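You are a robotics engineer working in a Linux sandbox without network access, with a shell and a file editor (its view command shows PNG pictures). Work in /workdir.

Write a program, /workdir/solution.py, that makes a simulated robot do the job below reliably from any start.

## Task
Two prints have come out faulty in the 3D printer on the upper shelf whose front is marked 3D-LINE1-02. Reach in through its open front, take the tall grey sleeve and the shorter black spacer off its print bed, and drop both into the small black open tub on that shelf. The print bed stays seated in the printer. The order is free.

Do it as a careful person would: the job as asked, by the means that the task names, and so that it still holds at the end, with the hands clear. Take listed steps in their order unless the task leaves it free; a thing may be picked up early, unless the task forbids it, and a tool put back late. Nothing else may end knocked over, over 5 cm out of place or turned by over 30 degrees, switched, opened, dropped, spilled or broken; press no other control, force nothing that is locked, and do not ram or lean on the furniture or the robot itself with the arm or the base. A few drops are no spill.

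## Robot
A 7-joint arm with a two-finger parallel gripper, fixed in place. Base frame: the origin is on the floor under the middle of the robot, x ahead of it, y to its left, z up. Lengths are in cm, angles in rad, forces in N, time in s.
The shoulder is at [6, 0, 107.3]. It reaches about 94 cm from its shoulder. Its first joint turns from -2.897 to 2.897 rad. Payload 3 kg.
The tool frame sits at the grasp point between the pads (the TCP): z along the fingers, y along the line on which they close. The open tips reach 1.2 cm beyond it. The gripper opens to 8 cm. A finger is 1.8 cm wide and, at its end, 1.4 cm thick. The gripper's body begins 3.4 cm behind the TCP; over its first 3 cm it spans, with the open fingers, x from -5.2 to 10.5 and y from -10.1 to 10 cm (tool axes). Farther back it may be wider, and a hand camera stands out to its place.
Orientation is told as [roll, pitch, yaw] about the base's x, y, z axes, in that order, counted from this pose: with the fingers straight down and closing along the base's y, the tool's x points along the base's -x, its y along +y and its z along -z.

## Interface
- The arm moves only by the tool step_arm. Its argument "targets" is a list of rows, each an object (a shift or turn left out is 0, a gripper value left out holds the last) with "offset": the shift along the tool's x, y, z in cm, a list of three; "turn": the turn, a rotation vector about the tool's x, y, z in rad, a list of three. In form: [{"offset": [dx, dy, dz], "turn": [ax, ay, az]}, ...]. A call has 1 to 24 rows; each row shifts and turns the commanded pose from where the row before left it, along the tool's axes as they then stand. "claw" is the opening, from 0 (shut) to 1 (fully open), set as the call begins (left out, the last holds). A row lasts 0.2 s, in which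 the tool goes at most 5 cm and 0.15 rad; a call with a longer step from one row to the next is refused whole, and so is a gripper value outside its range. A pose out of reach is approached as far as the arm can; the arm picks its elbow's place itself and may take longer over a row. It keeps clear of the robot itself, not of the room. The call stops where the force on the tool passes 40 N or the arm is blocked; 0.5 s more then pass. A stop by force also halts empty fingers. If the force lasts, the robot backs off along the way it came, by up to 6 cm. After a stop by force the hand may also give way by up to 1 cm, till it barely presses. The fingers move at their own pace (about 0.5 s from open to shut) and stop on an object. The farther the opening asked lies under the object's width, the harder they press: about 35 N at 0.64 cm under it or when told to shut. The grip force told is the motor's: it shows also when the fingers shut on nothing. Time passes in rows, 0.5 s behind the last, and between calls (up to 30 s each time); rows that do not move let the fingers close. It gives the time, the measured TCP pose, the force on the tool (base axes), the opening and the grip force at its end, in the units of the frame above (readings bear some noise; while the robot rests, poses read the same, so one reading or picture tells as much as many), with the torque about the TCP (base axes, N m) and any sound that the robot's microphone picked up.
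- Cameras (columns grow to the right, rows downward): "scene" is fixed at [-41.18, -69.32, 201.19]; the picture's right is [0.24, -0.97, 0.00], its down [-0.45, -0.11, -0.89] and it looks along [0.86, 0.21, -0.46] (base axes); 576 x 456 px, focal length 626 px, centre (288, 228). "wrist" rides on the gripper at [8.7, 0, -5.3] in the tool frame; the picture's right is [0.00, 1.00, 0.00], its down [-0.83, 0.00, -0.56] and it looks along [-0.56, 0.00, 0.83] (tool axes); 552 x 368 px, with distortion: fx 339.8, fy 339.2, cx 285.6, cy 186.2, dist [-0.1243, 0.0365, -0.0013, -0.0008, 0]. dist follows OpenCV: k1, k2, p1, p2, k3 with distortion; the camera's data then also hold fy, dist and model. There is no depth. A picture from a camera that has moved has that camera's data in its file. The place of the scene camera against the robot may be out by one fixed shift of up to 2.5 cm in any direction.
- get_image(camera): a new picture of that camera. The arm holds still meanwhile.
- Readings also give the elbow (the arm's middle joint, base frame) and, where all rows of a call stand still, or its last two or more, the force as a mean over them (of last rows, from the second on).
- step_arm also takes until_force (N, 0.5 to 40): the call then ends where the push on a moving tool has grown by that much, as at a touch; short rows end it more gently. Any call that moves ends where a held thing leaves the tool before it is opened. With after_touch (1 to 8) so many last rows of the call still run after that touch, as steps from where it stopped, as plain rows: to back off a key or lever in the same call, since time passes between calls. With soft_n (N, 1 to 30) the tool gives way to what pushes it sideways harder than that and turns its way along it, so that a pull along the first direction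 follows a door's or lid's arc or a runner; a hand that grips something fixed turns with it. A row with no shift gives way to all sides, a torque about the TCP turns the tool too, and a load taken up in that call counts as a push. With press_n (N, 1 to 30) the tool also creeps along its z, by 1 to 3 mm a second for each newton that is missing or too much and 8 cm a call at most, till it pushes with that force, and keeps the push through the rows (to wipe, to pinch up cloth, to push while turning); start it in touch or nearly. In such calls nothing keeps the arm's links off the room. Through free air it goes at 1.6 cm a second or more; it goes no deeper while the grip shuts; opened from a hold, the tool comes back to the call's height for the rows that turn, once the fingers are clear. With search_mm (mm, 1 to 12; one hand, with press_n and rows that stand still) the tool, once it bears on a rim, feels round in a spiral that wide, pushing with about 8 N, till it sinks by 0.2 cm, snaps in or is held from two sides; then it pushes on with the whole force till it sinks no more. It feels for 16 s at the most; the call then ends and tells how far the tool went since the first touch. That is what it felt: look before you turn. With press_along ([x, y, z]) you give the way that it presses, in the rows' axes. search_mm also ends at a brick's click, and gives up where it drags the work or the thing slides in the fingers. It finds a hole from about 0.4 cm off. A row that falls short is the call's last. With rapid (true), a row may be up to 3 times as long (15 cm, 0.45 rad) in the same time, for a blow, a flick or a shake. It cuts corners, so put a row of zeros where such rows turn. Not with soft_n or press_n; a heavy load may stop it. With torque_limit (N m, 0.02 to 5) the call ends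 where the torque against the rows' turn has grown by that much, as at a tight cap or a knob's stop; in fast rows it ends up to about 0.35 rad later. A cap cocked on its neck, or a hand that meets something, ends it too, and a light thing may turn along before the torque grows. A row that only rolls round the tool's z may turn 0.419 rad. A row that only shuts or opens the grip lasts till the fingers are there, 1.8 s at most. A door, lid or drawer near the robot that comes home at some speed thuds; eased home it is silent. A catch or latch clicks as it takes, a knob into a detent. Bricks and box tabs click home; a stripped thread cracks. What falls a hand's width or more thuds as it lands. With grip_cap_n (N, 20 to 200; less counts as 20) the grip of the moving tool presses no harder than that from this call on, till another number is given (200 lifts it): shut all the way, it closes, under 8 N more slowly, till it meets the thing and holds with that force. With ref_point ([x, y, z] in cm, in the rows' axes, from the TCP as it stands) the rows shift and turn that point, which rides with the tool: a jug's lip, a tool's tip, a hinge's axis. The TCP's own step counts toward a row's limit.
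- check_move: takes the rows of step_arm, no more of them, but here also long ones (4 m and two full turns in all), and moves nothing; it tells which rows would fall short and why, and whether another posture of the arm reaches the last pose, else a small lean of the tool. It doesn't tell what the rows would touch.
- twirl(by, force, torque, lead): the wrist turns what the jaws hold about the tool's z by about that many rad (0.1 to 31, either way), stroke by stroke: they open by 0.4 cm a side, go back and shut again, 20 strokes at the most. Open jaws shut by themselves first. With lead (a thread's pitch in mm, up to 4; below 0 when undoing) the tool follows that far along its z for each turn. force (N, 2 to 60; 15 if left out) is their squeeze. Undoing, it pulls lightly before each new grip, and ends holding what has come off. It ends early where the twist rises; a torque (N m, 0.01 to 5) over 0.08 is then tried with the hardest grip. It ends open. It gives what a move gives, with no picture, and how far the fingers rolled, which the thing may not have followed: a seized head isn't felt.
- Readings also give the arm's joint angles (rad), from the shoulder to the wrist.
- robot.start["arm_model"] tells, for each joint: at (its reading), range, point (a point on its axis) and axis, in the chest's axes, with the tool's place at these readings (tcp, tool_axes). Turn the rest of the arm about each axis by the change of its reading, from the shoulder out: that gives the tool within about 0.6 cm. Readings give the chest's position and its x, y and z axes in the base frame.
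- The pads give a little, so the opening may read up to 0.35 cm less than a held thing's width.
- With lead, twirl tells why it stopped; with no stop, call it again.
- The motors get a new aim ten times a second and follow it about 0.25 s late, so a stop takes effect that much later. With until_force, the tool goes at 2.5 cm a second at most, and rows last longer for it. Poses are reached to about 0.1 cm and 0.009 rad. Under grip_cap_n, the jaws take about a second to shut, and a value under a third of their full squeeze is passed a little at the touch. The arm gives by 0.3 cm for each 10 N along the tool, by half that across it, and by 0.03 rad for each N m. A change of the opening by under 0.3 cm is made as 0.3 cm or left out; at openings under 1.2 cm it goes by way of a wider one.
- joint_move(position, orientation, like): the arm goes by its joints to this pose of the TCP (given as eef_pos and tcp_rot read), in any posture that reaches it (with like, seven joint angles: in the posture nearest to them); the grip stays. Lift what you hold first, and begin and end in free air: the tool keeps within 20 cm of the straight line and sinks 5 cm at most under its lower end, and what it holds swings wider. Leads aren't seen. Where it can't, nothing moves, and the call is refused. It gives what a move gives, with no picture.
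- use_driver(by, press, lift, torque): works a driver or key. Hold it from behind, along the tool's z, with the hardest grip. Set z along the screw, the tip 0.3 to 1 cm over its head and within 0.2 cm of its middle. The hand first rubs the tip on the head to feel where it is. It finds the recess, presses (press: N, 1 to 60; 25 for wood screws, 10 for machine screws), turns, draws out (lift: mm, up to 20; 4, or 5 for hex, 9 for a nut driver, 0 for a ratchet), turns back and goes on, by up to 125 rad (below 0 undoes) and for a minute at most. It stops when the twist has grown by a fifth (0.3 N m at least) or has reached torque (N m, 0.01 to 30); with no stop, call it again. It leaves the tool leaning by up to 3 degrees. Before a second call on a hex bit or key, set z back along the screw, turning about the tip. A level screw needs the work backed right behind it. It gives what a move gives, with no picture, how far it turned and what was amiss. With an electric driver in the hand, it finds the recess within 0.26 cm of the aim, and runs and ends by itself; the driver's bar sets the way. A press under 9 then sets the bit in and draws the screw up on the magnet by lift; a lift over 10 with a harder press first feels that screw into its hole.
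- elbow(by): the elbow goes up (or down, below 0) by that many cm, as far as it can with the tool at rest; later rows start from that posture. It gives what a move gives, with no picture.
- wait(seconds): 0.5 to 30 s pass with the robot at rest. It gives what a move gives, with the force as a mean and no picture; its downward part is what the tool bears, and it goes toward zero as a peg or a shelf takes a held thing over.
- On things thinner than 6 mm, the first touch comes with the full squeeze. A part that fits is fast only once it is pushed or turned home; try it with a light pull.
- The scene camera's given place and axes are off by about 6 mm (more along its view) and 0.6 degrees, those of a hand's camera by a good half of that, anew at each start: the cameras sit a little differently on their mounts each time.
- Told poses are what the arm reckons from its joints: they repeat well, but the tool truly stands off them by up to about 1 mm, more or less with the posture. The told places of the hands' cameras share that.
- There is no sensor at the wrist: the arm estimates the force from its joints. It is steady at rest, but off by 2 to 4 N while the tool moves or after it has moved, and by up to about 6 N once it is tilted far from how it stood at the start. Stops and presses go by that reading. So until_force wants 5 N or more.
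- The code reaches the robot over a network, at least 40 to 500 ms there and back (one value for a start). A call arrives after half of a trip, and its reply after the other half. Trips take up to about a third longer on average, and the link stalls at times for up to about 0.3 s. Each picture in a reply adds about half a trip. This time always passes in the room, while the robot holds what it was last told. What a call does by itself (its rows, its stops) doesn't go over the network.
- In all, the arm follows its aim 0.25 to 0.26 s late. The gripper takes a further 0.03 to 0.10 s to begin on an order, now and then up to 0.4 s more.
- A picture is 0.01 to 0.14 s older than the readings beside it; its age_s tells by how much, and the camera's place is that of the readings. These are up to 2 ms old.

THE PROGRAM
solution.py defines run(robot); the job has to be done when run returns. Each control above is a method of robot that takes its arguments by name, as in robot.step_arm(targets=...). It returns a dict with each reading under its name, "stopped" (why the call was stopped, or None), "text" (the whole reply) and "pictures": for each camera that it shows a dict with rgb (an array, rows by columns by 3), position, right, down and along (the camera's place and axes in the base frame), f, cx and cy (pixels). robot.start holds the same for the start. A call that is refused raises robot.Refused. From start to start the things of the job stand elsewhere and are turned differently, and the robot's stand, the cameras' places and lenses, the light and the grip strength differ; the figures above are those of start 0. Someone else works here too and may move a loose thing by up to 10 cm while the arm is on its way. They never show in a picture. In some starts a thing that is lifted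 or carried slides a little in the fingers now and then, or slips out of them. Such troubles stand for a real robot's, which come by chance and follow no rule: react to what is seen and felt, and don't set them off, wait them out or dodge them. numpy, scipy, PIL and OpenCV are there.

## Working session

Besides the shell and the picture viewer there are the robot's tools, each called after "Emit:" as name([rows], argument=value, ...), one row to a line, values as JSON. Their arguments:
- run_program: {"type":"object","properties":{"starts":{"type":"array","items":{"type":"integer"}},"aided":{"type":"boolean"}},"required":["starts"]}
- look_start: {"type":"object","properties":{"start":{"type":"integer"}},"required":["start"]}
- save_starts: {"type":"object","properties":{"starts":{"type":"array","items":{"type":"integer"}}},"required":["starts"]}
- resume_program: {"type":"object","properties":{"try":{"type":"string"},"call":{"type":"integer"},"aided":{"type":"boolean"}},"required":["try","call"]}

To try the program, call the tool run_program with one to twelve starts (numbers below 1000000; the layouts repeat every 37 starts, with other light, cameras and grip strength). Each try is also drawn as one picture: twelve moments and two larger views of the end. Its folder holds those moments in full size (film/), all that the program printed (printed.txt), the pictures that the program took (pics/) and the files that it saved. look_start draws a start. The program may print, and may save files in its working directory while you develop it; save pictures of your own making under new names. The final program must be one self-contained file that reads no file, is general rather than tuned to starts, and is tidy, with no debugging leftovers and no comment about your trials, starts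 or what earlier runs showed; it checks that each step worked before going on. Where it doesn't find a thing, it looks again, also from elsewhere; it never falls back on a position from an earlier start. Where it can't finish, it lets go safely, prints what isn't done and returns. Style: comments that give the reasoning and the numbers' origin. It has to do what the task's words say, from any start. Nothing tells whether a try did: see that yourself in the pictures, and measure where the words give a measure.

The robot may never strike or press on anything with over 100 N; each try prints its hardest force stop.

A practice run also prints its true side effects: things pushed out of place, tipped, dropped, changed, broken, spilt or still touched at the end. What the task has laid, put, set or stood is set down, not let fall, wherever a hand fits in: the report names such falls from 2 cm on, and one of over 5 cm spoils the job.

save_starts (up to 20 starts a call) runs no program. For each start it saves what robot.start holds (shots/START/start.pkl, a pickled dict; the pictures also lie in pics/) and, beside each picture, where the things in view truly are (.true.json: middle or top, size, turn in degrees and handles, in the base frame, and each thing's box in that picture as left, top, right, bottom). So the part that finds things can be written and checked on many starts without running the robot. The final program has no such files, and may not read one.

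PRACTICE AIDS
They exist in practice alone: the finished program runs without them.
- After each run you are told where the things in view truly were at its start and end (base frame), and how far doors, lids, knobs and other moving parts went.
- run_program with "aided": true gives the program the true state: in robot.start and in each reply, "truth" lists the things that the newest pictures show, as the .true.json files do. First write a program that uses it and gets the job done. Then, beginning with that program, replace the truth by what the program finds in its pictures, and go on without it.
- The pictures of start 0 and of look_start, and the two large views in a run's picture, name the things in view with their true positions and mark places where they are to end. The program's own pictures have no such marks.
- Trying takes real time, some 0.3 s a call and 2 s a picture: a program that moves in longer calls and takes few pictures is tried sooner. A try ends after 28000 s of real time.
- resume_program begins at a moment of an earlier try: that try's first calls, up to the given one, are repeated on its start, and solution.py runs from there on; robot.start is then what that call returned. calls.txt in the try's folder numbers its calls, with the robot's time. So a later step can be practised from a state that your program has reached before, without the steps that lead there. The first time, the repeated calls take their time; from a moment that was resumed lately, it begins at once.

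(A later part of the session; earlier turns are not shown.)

Emit:
run_program(starts=[38,39,40,41,42,43,44,47,48,49,50,51], aided=true)

```text
start 38: the program ran to its end; ended at 197 s after 73 calls; force stops 0; side effects: none; picture: runs/021_start38/film.png
truly, at the start (base frame, cm): printed sleeve middle [47.4, -40.3, 151.7], turned -135.0 degrees; purge tub middle [19.7, -63.3, 142.8], turned -72.0 degrees; printed spacer middle [53.4, -33.6, 150.5], turned -135.0 degrees
truly, at the end (base frame, cm): purge tub middle [20.4, -63.2, 142.8], turned -70.0 degrees; upper right printer start key middle [25.9, -44.8, 141.7], slid to -0.0 (shut 0.0, open 0.2); upper right printer bed-down key middle [22.5, -48.2, 141.7], slid to -0.0 (shut 0.0, open 0.2); upper right printer top lid middle [50.7, -41.6, 175.2], turned to -0.0 degrees (shut 0.0, open 100.0); print bed middle [51.5, -42.5, 148.1], turned -135.0 degrees; upper right printer middle [51.5, -42.5, 157.2], turned -135.0 degrees; upper right printer bed lift middle [54.1, -45.1, 146.6], slid to 0.0 (shut -0.2, open 16.9)
truly, parts that move: upper right printer bed lift slides from -2 (shut) to 169 (open) mm: -0 at the start, -0 to -0 on the way, 0 at the end; upper right printer top lid turns from 0 (shut) to 100 (open) degrees: -0 at the start, -0 to -0 on the way, -0 at the end; upper right printer start key slides from 0 (shut) to 2 (open) mm: -0 at the start, -0 to -0 on the way, -0 at the end; upper right printer bed-down key slides from 0 (shut) to 2 (open) mm: -0 at the start, -0 to -0 on the way, -0 at the end
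SABOTAGE grey sleeve [-10.5  -23.37 152.8 ]
Trying again: the move ended early (the held thing left the tool).

start 39: the program ran to its end; ended at 188 s after 73 calls; force stops 0; side effects: none; picture: runs/021_start39/film.png
truly, at the start (base frame, cm): printed sleeve middle [54.4, -40.3, 151.7], turned -135.0 degrees; purge tub middle [25.2, -63.8, 142.8], turned -40.0 degrees; printed spacer middle [60.5, -33.6, 150.5], turned -135.0 degrees
truly, at the end (base frame, cm): purge tub middle [25.3, -63.7, 142.8], turned -38.0 degrees; printed spacer middle [27.3, -62.5, 143.0], turned -163.0 degrees; upper right printer start key middle [32.9, -44.8, 141.7], slid to -0.0 (shut 0.0, open 0.2); upper right printer bed-down key middle [29.6, -48.2, 141.7], slid to -0.0 (shut 0.0, open 0.2); upper right printer top lid middle [57.8, -41.6, 175.2], turned to -0.0 degrees (shut 0.0, open 100.0); print bed middle [58.6, -42.5, 148.1], turned -135.0 degrees; upper right printer middle [58.6, -42.5, 157.2], turned -135.0 degrees; upper right printer bed lift middle [61.2, -45.1, 146.6], slid to -0.0 (shut -0.2, open 16.9)
truly, parts that move: upper right printer bed lift slides from -2 (shut) to 169 (open) mm: -0 at the start, -0 to -0 on the way, -0 at the end; upper right printer top lid turns from 0 (shut) to 100 (open) degrees: -0 at the start, -0 to -0 on the way, -0 at the end; upper right printer start key slides from 0 (shut) to 2 (open) mm: -0 at the start, -0 to -0 on the way, -0 at the end; upper right printer power switch turns from -11 (shut) to 11 (open) degrees: 11 at the start, 11 to 11 on the way, 11 at the end; upper right printer bed-down key slides from 0 (shut) to 2 (open) mm: -0 at the start, -0 to -0 on the way, -0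 at the end
SABOTAGE grey sleeve [-10.63 -30.45 152.65]
Trying again: the move ended early (the held thing left the tool).

start 40: the program ran to its end; ended at 310 s after 113 calls; force stops 0; side effects: purge tub was pushed out of place; picture: runs/021_start40/film.png
truly, at the start (base frame, cm): printed sleeve middle [58.0, 50.9, 151.7], turned -45.0 degrees; purge tub middle [73.9, 18.2, 142.8], turned -81.0 degrees; printed spacer middle [51.3, 56.9, 150.5], turned -45.0 degrees; upper right printer bed-down key middle [65.9, 26.0, 141.7], slid to -0.0 (shut 0.0, open 0.2); upper right printer start key middle [62.5, 29.4, 141.7], slid to -0.0 (shut 0.0, open 0.2)
truly, at the end (base frame, cm): printed sleeve middle [67.8, 20.6, 142.5], turned -176.0 degrees; purge tub middle [67.5, 20.7, 142.8], turned -112.0 degrees; printed spacer middle [65.5, 22.7, 141.3], turned -117.0 degrees; upper right printer start key middle [62.5, 29.4, 141.7], slid to -0.0 (shut 0.0, open 0.2); upper right printer top lid middle [59.3, 54.2, 175.2], turned to -0.0 degrees (shut 0.0, open 100.0); upper right printer bed-down key middle [65.9, 26.0, 141.7], slid to -0.0 (shut 0.0, open 0.2); print bed middle [60.2, 55.1, 148.1], turned -45.0 degrees; upper right printer middle [60.2, 55.1, 157.2], turned -45.0 degrees; upper right printer bed lift middle [62.7, 57.7, 146.6], slid to -0.0 (shut -0.2, open 16.9)
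truly, parts that move: upper right printer bed-down key slides from 0 (shut) to 2 (open) mm: -0 at the start, -0 to -0 on the way, -0 at the end; upper right printer start key slides from 0 (shut) to 2 (open) mm: -0 at the start, -0 to -0 on the way, -0 at the end; upper right printer bed lift slides from -2 (shut) to 169 (open) mm: -0 at the start, -0 to -0 on the way, -0 at the end; upper right printer top lid turns from 0 (shut) to 100 (open) degrees: -0 at the start, -0 to -0 on the way, -0 at the end; upper right printer power switch turns from -11 (shut) to 11 (open) degrees: 11 at the start, 11 to 11 on the way, 11 at the end
SABOTAGE grey sleeve [-14.82 -26.73 152.57]
Trying again: the move ended early (the held thing left the tool).
Trying again: the tub isn't to be seen.
Trying again: no print that is left is to be seen.
Trying again: the black spacer is no longer where it was.
Giving up: no print that is left is to be seen.
Not done: the black spacer isn't known to be in the tub.

start 41: the program ran to its end; ended at 263 s after 66 calls; force stops 0; side effects: none; picture: runs/021_start41/film.png
truly, at the start (base frame, cm): printed sleeve middle [47.0, -20.0, 151.7], turned -90.0 degrees; purge tub middle [35.5, -57.5, 142.8], turned -30.0 degrees; printed spacer middle [46.5, -11.0, 150.5], turned -90.0 degrees; upper right printer start key middle [35.0, -38.4, 141.7], slid to -0.0 (shut 0.0, open 0.2); upper right printer bed-down key middle [35.0, -43.2, 141.7], slid to -0.0 (shut 0.0, open 0.2); upper right printer power switch middle [34.7, 5.2, 142.0], turned to 11.0 degrees (shut -11.0, open 11.0); print bed middle [51.5, -18.6, 148.1], turned -90.0 degrees; upper right printer bed lift middle [55.1, -18.6, 146.6], slid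 to -0.0 (shut -0.2, open 16.9); upper right printer middle [51.5, -18.6, 157.2], turned -90.0 degrees
truly, at the end (base frame, cm): printed sleeve middle [40.6, -37.7, 146.1], turned 122.0 degrees; purge tub middle [35.5, -57.5, 142.8], turned -30.0 degrees; upper right printer start key middle [35.0, -38.4, 141.7], slid to -0.0 (shut 0.0, open 0.2); upper right printer bed-down key middle [35.0, -43.2, 141.7], slid to -0.0 (shut 0.0, open 0.2); upper right printer top lid middle [50.3, -18.6, 175.2], turned to -0.0 degrees (shut 0.0, open 100.0); print bed middle [51.5, -18.6, 148.1], turned -90.0 degrees; upper right printer middle [51.5, -18.6, 157.2], turned -90.0 degrees; upper right printer bed lift middle [55.1, -18.6, 146.6], slid to -0.0 (shut -0.2, open 16.9)
truly, parts that move: upper right printer start key slides from 0 (shut) to 2 (open) mm: -0 at the start, -0 to -0 on the way, -0 at the end; upper right printer bed-down key slides from 0 (shut) to 2 (open) mm: -0 at the start, -0 to -0 on the way, -0 at the end; upper right printer power switch turns from -11 (shut) to 11 (open) degrees: 11 at the start, 11 to 11 on the way, 11 at the end; upper right printer bed lift slides from -2 (shut) to 169 (open) mm: -0 at the start, -0 to -0 on the way, -0 at the end; upper right printer top lid turns from 0 (shut) to 100 (open) degrees: -0 at the start, -0 to -0 on the way, -0 at the end
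SABOTAGE grey sleeve [-15.06 -26.59 152.47]
Trying again: the move ended early (the held thing left the tool).
Trying again: the arm has no room to grip the grey sleeve.
Trying again: the arm has no room to grip the grey sleeve.
Giving up: the arm has no room to grip the grey sleeve.
Not done: the grey sleeve isn't known to be in the tub.

start 42: the program ran to its end; ended at 234 s after 84 calls; force stops 0; side effects: none; picture: runs/021_start42/film.png
truly, at the start (base frame, cm): printed sleeve middle [57.0, 10.0, 151.7], turned -90.0 degrees; purge tub middle [54.0, -27.5, 142.8], turned -112.0 degrees; printed spacer middle [56.5, 19.0, 150.5], turned -90.0 degrees; upper right printer power switch middle [44.7, 35.2, 142.0], turned to 11.0 degrees (shut -11.0, open 11.0); printed spacer middle [42.0, 48.0, 140.9], turned -90.0 degrees; print bed middle [61.5, 11.4, 148.1], turned -90.0 degrees
truly, at the end (base frame, cm): printed sleeve middle [37.2, -29.6, 140.1], turned 76.0 degrees; purge tub middle [54.5, -27.2, 142.8], turned -108.0 degrees; printed spacer middle [55.4, -27.1, 141.3], turned -98.0 degrees; upper right printer start key middle [45.0, -8.4, 141.7], slid to -0.0 (shut 0.0, open 0.2); upper right printer bed-down key middle [45.0, -13.2, 141.7], slid to -0.0 (shut 0.0, open 0.2); upper right printer top lid middle [60.3, 11.4, 175.2], turned to -0.0 degrees (shut 0.0, open 100.0); print bed middle [61.5, 11.4, 148.1], turned -90.0 degrees; upper right printer middle [61.5, 11.4, 157.2], turned -90.0 degrees; upper right printer bed lift middle [65.1, 11.4, 146.6], slid to -0.0 (shut -0.2, open 16.9); upper right printer power switch middle [44.7, 35.2, 142.0], turned to 11.0 degrees (shut -11.0, open 11.0)
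truly, parts that move: upper right printer power switch turns from -11 (shut) to 11 (open) degrees: 11 at the start, 11 to 11 on the way, 11 at the end; upper right printer bed lift slides from -2 (shut) to 169 (open) mm: -0 at the start, -0 to -0 on the way, -0 at the end; upper right printer top lid turns from 0 (shut) to 100 (open) degrees: -0 at the start, -0 to -0 on the way, -0 at the end; upper right printer start key slides from 0 (shut) to 2 (open) mm: -0 at the start, -0 to -0 on the way, -0 at the end; upper right printer bed-down key slides from 0 (shut) to 2 (open) mm: -0 at the start, -0 to -0 on the way, -0 at the end
SABOTAGE grey sleeve [-10.54 -30.45 152.6 ]
Trying again: the move ended early (the held thing left the tool).
  ! stopped in row 14: the held thing left the tool; the commanded pose is now the measured one None t 123.3 [-10.56 -21.2  147.43] now [-11.52 -32.94 152.66]
Trying again: the move ended early (stopped in row 14: the held thing left the tool; the commanded pose is now the measured one).
Trying again: the arm has no room to grip the grey sleeve.
Giving up: the arm has no room to grip the grey sleeve.
Not done: the grey sleeve isn't known to be in the tub.

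start 43: the program ran to its end; ended at 367 s after 119 calls; force stops 0; side effects: none; picture: runs/021_start43/film.png
truly, at the start (base frame, cm): printed sleeve middle [62.0, -5.0, 151.7], turned -90.0 degrees; purge tub middle [57.0, -40.1, 142.8], turned 72.0 degrees; printed spacer middle [61.5, 4.0, 150.5], turned -90.0 degrees; upper right printer start key middle [50.0, -23.4, 141.7], slid to -0.0 (shut 0.0, open 0.2); upper right printer bed-down key middle [50.0, -28.2, 141.7], slid to -0.0 (shut 0.0, open 0.2); upper right printer power switch middle [49.7, 20.2, 142.0], turned to 11.0 degrees (shut -11.0, open 11.0); print bed middle [66.5, -3.6, 148.1], turned -90.0 degrees; upper right printer bed lift middle [70.1, -3.6, 146.6], slid to -0.0 (shut -0.2, open 16.9); upper right printer middle [66.5, -3.6, 157.2], turned -90.0 degrees; printed spacer middle [47.0, 33.0, 140.9], turned -90.0 degrees
truly, at the end (base frame, cm): printed sleeve middle [58.2, -39.3, 142.5], turned -129.0 degrees; purge tub middle [56.8, -39.9, 142.8], turned 73.0 degrees; printed spacer middle [56.8, -23.1, 145.8], turned -31.0 degrees; upper right printer start key middle [50.0, -23.4, 141.7], slid to -0.0 (shut 0.0, open 0.2); upper right printer bed-down key middle [50.0, -28.2, 141.7], slid to -0.0 (shut 0.0, open 0.2); upper right printer top lid middle [65.3, -3.6, 175.2], turned to -0.0 degrees (shut 0.0, open 100.0); print bed middle [66.5, -3.6, 148.1], turned -90.0 degrees; upper right printer middle [66.5, -3.6, 157.2], turned -90.0 degrees; upper right printer bed lift middle [70.1, -3.6, 146.6], slid to 0.0 (shut -0.2, open 16.9); upper right printer power switch middle [49.7, 20.2, 142.0], turned to 11.0 degrees (shut -11.0, open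 11.0)
truly, parts that move: upper right printer start key slides from 0 (shut) to 2 (open) mm: -0 at the start, -0 to -0 on the way, -0 at the end; upper right printer bed-down key slides from 0 (shut) to 2 (open) mm: -0 at the start, -0 to -0 on the way, -0 at the end; upper right printer power switch turns from -11 (shut) to 11 (open) degrees: 11 at the start, 11 to 11 on the way, 11 at the end; upper right printer bed lift slides from -2 (shut) to 169 (open) mm: -0 at the start, -0 to -0 on the way, 0 at the end; upper right printer top lid turns from 0 (shut) to 100 (open) degrees: -0 at the start, -0 to -0 on the way, -0 at the end
SABOTAGE black spacer [ -9.36 -20.14 152.36]
Trying again: the move ended early (the held thing left the tool).
Trying again: the black spacer is no longer where it was.
Trying again: the black spacer is no longer where it was.
Trying again: the black spacer is no longer where it was.
Trying again: the black spacer is no longer where it was.
Trying again: the black spacer is no longer where it was.
Trying again: the black spacer is no longer where it was.
Trying again: the black spacer is no longer where it was.
Trying again: the black spacer is no longer where it was.
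Giving up: the black spacer is no longer where it was.
Not done: the black spacer isn't known to be in the tub.

start 44: the program ran to its end; ended at 205 s after 80 calls; force stops 0; side effects: none; picture: runs/021_start44/film.png
truly, at the start (base frame, cm): printed sleeve middle [33.2, -54.4, 151.7], turned -135.0 degrees; purge tub middle [0.1, -73.6, 142.8], turned 24.0 degrees; printed spacer middle [39.2, -47.7, 150.5], turned -135.0 degrees; printed spacer middle [49.5, -17.0, 140.9], turned -135.0 degrees; upper right printer power switch middle [42.3, -27.9, 142.0], turned to 11.0 degrees (shut -11.0, open 11.0)
truly, at the end (base frame, cm): printed sleeve middle [2.3, -74.4, 142.5], turned 160.0 degrees; purge tub middle [1.1, -73.3, 142.8], turned 27.0 degrees; upper right printer start key middle [11.7, -59.0, 141.7], slid to -0.0 (shut 0.0, open 0.2); upper right printer bed-down key middle [8.3, -62.4, 141.7], slid to -0.0 (shut 0.0, open 0.2); upper right printer top lid middle [36.6, -55.8, 175.2], turned to -0.0 degrees (shut 0.0, open 100.0); print bed middle [37.4, -56.6, 148.1], turned -135.0 degrees; upper right printer middle [37.4, -56.6, 157.2], turned -135.0 degrees; upper right printer bed lift middle [40.0, -59.2, 146.6], slid to -0.0 (shut -0.2, open 16.9)
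truly, parts that move: upper right printer power switch turns from -11 (shut) to 11 (open) degrees: 11 at the start, 11 to 11 on the way, 11 at the end; upper right printer bed lift slides from -2 (shut) to 169 (open) mm: -0 at the start, -0 to -0 on the way, -0 at the end; upper right printer start key slides from 0 (shut) to 2 (open) mm: -0 at the start, -0 to -0 on the way, -0 at the end; upper right printer top lid turns from 0 (shut) to 100 (open) degrees: -0 at the start, -0 to -0 on the way, -0 at the end; upper right dry box latch turns from 0 (shut) to 80 (open) degrees: 0 at the start, 0 to 0 on the way, 0 at the end; upper right printer bed-down key slides from 0 (shut) to 2 (open) mm: -0 at the start, -0 to -0 on the way, -0 at the end
Trying again: the black spacer is no longer where it was.
SABOTAGE black spacer [-16.79 -27.79 152.6 ]
Trying again: the move ended early (the held thing left the tool).

start 47: the program ran to its end; ended at 273 s after 66 calls; force stops 0; side effects: none; picture: runs/021_start47/film.png
truly, at the start (base frame, cm): printed sleeve middle [40.3, 40.3, 151.7], turned -45.0 degrees; purge tub middle [60.4, 8.6, 142.8], turned 39.0 degrees; printed spacer middle [33.6, 46.3, 150.5], turned -45.0 degrees; upper right printer bed-down key middle [48.2, 15.4, 141.7], slid to -0.0 (shut 0.0, open 0.2); upper right printer start key middle [44.8, 18.8, 141.7], slid to -0.0 (shut 0.0, open 0.2)
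truly, at the end (base frame, cm): printed sleeve middle [50.1, 23.5, 146.1], turned -171.0 degrees; purge tub middle [60.5, 8.8, 142.8], turned 40.0 degrees; printed spacer middle [61.6, 8.7, 140.4], turned -166.0 degrees; upper right printer start key middle [44.8, 18.8, 141.7], slid to -0.0 (shut 0.0, open 0.2); upper right printer bed-down key middle [48.2, 15.4, 141.7], slid to -0.0 (shut 0.0, open 0.2); upper right printer top lid middle [41.6, 43.6, 175.2], turned to -0.0 degrees (shut 0.0, open 100.0); print bed middle [42.5, 44.5, 148.1], turned -45.0 degrees; upper right printer middle [42.5, 44.5, 157.2], turned -45.0 degrees; upper right printer bed lift middle [45.1, 47.0, 146.6], slid to -0.0 (shut -0.2, open 16.9); upper right printer power switch middle [13.8, 49.4, 142.0], turned to 11.0 degrees (shut -11.0, open 11.0)
truly, parts that move: upper right printer bed-down key slides from 0 (shut) to 2 (open) mm: -0 at the start, -0 to -0 on the way, -0 at the end; upper right printer start key slides from 0 (shut) to 2 (open) mm: -0 at the start, -0 to -0 on the way, -0 at the end; upper right printer bed lift slides from -2 (shut) to 169 (open) mm: -0 at the start, -0 to -0 on the way, -0 at the end; upper right printer power switch turns from -11 (shut) to 11 (open) degrees: 11 at the start, 11 to 11 on the way, 11 at the end; upper right printer top lid turns from 0 (shut) to 100 (open) degrees: -0 at the start, -0 to -0 on the way, -0 at the end
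SABOTAGE grey sleeve [-12.85 -27.46 152.86]
Trying again: the move ended early (the held thing left the tool).
Trying again: the arm has no room to grip the grey sleeve.
Trying again: the arm has no room to grip the grey sleeve.
Giving up: the arm has no room to grip the grey sleeve.
Not done: the grey sleeve isn't known to be in the tub.

start 48: the program ran to its end; ended at 202 s after 75 calls; force stops 0; side effects: none; picture: runs/021_start48/film.png
truly, at the start (base frame, cm): printed sleeve middle [54.4, 33.2, 151.7], turned -45.0 degrees; purge tub middle [74.8, -0.1, 142.8], turned -27.0 degrees; printed spacer middle [47.7, 39.2, 150.5], turned -45.0 degrees; upper right printer start key middle [59.0, 11.7, 141.7], slid to -0.0 (shut 0.0, open 0.2); upper right printer bed-down key middle [62.4, 8.3, 141.7], slid to -0.0 (shut 0.0, open 0.2); snap hook middle [71.1, -16.5, 130.9], turned -45.0 degrees
truly, at the end (base frame, cm): printed sleeve middle [74.3, 3.1, 142.5], turned -105.0 degrees; purge tub middle [74.2, 0.5, 142.8], turned -25.0 degrees; upper right printer start key middle [59.0, 11.7, 141.7], slid to -0.0 (shut 0.0, open 0.2); upper right printer bed-down key middle [62.4, 8.3, 141.7], slid to -0.0 (shut 0.0, open 0.2); upper right printer top lid middle [55.8, 36.6, 175.2], turned to -0.0 degrees (shut 0.0, open 100.0); print bed middle [56.6, 37.4, 148.1], turned -45.0 degrees; upper right printer middle [56.6, 37.4, 157.2], turned -45.0 degrees; upper right printer bed lift middle [59.2, 40.0, 146.6], slid to 0.0 (shut -0.2, open 16.9)
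truly, parts that move: upper right printer start key slides from 0 (shut) to 2 (open) mm: -0 at the start, -0 to -0 on the way, -0 at the end; upper right printer bed-down key slides from 0 (shut) to 2 (open) mm: -0 at the start, -0 to -0 on the way, -0 at the end; upper right printer bed lift slides from -2 (shut) to 169 (open) mm: -0 at the start, -0 to -0 on the way, 0 at the end; upper right printer power switch turns from -11 (shut) to 11 (open) degrees: 11 at the start, 11 to 11 on the way, 11 at the end; upper right printer top lid turns from 0 (shut) to 100 (open) degrees: -0 at the start, -0 to -0 on the way, -0 at the end
SABOTAGE grey sleeve [-13.6  -30.68 152.66]
Trying again: the move ended early (the held thing left the tool).

start 49: the program ran to its end; ended at 291 s after 79 calls; force stops 0; side effects: none; picture: runs/021_start49/film.png
truly, at the start (base frame, cm): printed sleeve middle [67.0, 10.0, 151.7], turned -90.0 degrees; purge tub middle [60.9, -24.5, 142.8], turned -50.0 degrees; printed spacer middle [66.5, 19.0, 150.5], turned -90.0 degrees; upper right printer start key middle [55.0, -8.4, 141.7], slid to -0.0 (shut 0.0, open 0.2); upper right printer bed-down key middle [55.0, -13.2, 141.7], slid to -0.0 (shut 0.0, open 0.2); snap hook middle [43.6, -37.0, 130.9], turned -90.0 degrees; print bed middle [71.5, 11.4, 148.1], turned -90.0 degrees
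truly, at the end (base frame, cm): printed sleeve middle [65.3, -11.7, 146.1], turned -143.0 degrees; purge tub middle [60.8, -24.6, 142.8], turned -49.0 degrees; upper right printer start key middle [55.0, -8.4, 141.7], slid to -0.0 (shut 0.0, open 0.2); upper right printer bed-down key middle [55.0, -13.2, 141.7], slid to -0.0 (shut 0.0, open 0.2); upper right printer top lid middle [70.3, 11.4, 175.2], turned to -0.0 degrees (shut 0.0, open 100.0); print bed middle [71.5, 11.4, 148.1], turned -90.0 degrees; upper right printer middle [71.5, 11.4, 157.2], turned -90.0 degrees; upper right printer bed lift middle [75.1, 11.4, 146.6], slid to -0.0 (shut -0.2, open 16.9)
truly, parts that move: upper right printer start key slides from 0 (shut) to 2 (open) mm: -0 at the start, -0 to -0 on the way, -0 at the end; upper right printer bed-down key slides from 0 (shut) to 2 (open) mm: -0 at the start, -0 to -0 on the way, -0 at the end; upper right printer top lid turns from 0 (shut) to 100 (open) degrees: -0 at the start, -0 to -0 on the way, -0 at the end; upper right printer bed lift slides from -2 (shut) to 169 (open) mm: -0 at the start, -0 to -0 on the way, -0 at the end; upper right printer power switch turns from -11 (shut) to 11 (open) degrees: 11 at the start, 11 to 11 on the way, 11 at the end
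SABOTAGE grey sleeve [-11.19 -21.68 152.97]
Trying again: the move ended early (the held thing left the tool).
Trying again: the black spacer is no longer where it was.
Trying again: the arm has no room to grip the grey sleeve.
Giving up: the arm has no room to grip the grey sleeve.
Not done: the grey sleeve isn't known to be in the tub.

start 50: the program ran to its end; ended at 189 s after 71 calls; force stops 0; side effects: none; picture: runs/021_start50/film.png
truly, at the start (base frame, cm): printed sleeve middle [54.4, 54.4, 151.7], turned -45.0 degrees; purge tub middle [75.1, 26.7, 142.8], turned 149.0 degrees; printed spacer middle [47.7, 60.5, 150.5], turned -45.0 degrees; upper right printer bed-down key middle [62.4, 29.6, 141.7], slid to -0.0 (shut 0.0, open 0.2); upper right printer start key middle [59.0, 32.9, 141.7], slid to -0.0 (shut 0.0, open 0.2)
truly, at the end (base frame, cm): printed sleeve middle [76.0, 27.9, 142.5], turned -91.0 degrees; purge tub middle [75.0, 26.6, 142.8], turned 149.0 degrees; upper right printer start key middle [59.0, 32.9, 141.7], slid to -0.0 (shut 0.0, open 0.2); upper right printer bed-down key middle [62.4, 29.6, 141.7], slid to -0.0 (shut 0.0, open 0.2); upper right printer top lid middle [55.8, 57.8, 175.2], turned to -0.0 degrees (shut 0.0, open 100.0); print bed middle [56.6, 58.6, 148.1], turned -45.0 degrees; upper right printer middle [56.6, 58.6, 157.2], turned -45.0 degrees; upper right printer bed lift middle [59.2, 61.2, 146.6], slid to -0.0 (shut -0.2, open 16.9)
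truly, parts that move: upper right printer bed-down key slides from 0 (shut) to 2 (open) mm: -0 at the start, -0 to -0 on the way, -0 at the end; upper right printer start key slides from 0 (shut) to 2 (open) mm: -0 at the start, -0 to -0 on the way, -0 at the end; upper right printer top lid turns from 0 (shut) to 100 (open) degrees: -0 at the start, -0 to -0 on the way, -0 at the end; upper right printer bed lift slides from -2 (shut) to 169 (open) mm: -0 at the start, -0 to -0 on the way, -0 at the end; upper right printer power switch turns from -11 (shut) to 11 (open) degrees: 11 at the start, 11 to 11 on the way, 11 at the end
SABOTAGE grey sleeve [ -7.79 -19.18 152.77]
Trying again: the move ended early (the held thing left the tool).

start 51: the program ran to its end; ended at 437 s after 154 calls; force stops 0; side effects: none; picture: runs/021_start51/film.png
truly, at the start (base frame, cm): printed sleeve middle [72.0, -5.0, 151.7], turned -90.0 degrees; purge tub middle [67.4, -41.4, 142.8], turned 31.0 degrees; printed spacer middle [71.5, 4.0, 150.5], turned -90.0 degrees; upper right printer start key middle [60.0, -23.4, 141.7], slid to -0.0 (shut 0.0, open 0.2); upper right printer bed-down key middle [60.0, -28.2, 141.7], slid to -0.0 (shut 0.0, open 0.2); print bed middle [76.5, -3.6, 148.1], turned -90.0 degrees; upper right printer bed lift middle [80.1, -3.6, 146.6], slid to -0.0 (shut -0.2, open 16.9); upper right printer middle [76.5, -3.6, 157.2], turned -90.0 degrees
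truly, at the end (base frame, cm): printed sleeve middle [54.3, -39.5, 140.3], turned -113.0 degrees; purge tub middle [67.4, -41.4, 142.8], turned 31.0 degrees; printed spacer middle [71.5, 4.0, 150.5], turned -90.0 degrees; upper right printer start key middle [60.0, -23.4, 141.7], slid to -0.0 (shut 0.0, open 0.2); upper right printer bed-down key middle [60.0, -28.2, 141.7], slid to -0.0 (shut 0.0, open 0.2); upper right printer top lid middle [75.3, -3.6, 175.2], turned to -0.0 degrees (shut 0.0, open 100.0); print bed middle [76.5, -3.6, 148.1], turned -90.0 degrees; upper right printer middle [76.5, -3.6, 157.2], turned -90.0 degrees; upper right printer bed lift middle [80.1, -3.6, 146.6], slid to -0.0 (shut -0.2, open 16.9); upper right printer print head middle [76.5, 16.9, 169.2], slid to -20.5 (shut -21.1, open 21.1)
truly, parts that move: upper right printer start key slides from 0 (shut) to 2 (open) mm: -0 at the start, -0 to -0 on the way, -0 at the end; upper right printer bed-down key slides from 0 (shut) to 2 (open) mm: -0 at the start, -0 to -0 on the way, -0 at the end; upper right printer bed lift slides from -2 (shut) to 169 (open) mm: -0 at the start, -0 to -0 on the way, -0 at the end; upper right printer top lid turns from 0 (shut) to 100 (open) degrees: -0 at the start, -0 to -0 on the way, -0 at the end; upper right printer print head slides from -211 (shut) to 211 (open) mm: -205 at the start, -205 to -205 on the way, -205 at the end; upper right printer power switch turns from -11 (shut) to 11 (open) degrees: 11 at the start, 11 to 11 on the way, 11 at the end
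SABOTAGE grey sleeve [-11.23 -31.93 153.19]
Trying again: the move ended early (the held thing left the tool).
Trying again: the grey sleeve is no longer where it was.
Trying again: the grey sleeve is no longer where it was.
Trying again: the grey sleeve is no longer where it was.
Trying again: the grey sleeve is no longer where it was.
Trying again: the grey sleeve is no longer where it was.
Trying again: the grey sleeve is no longer where it was.
Trying again: the grey sleeve is no longer where it was.
Trying again: the grey sleeve is no longer where it was.
Giving up: the grey sleeve is no longer where it was.
Not done: the grey sleeve isn't known to be in the tub.
Not done: the black spacer isn't known to be in the tub.
```

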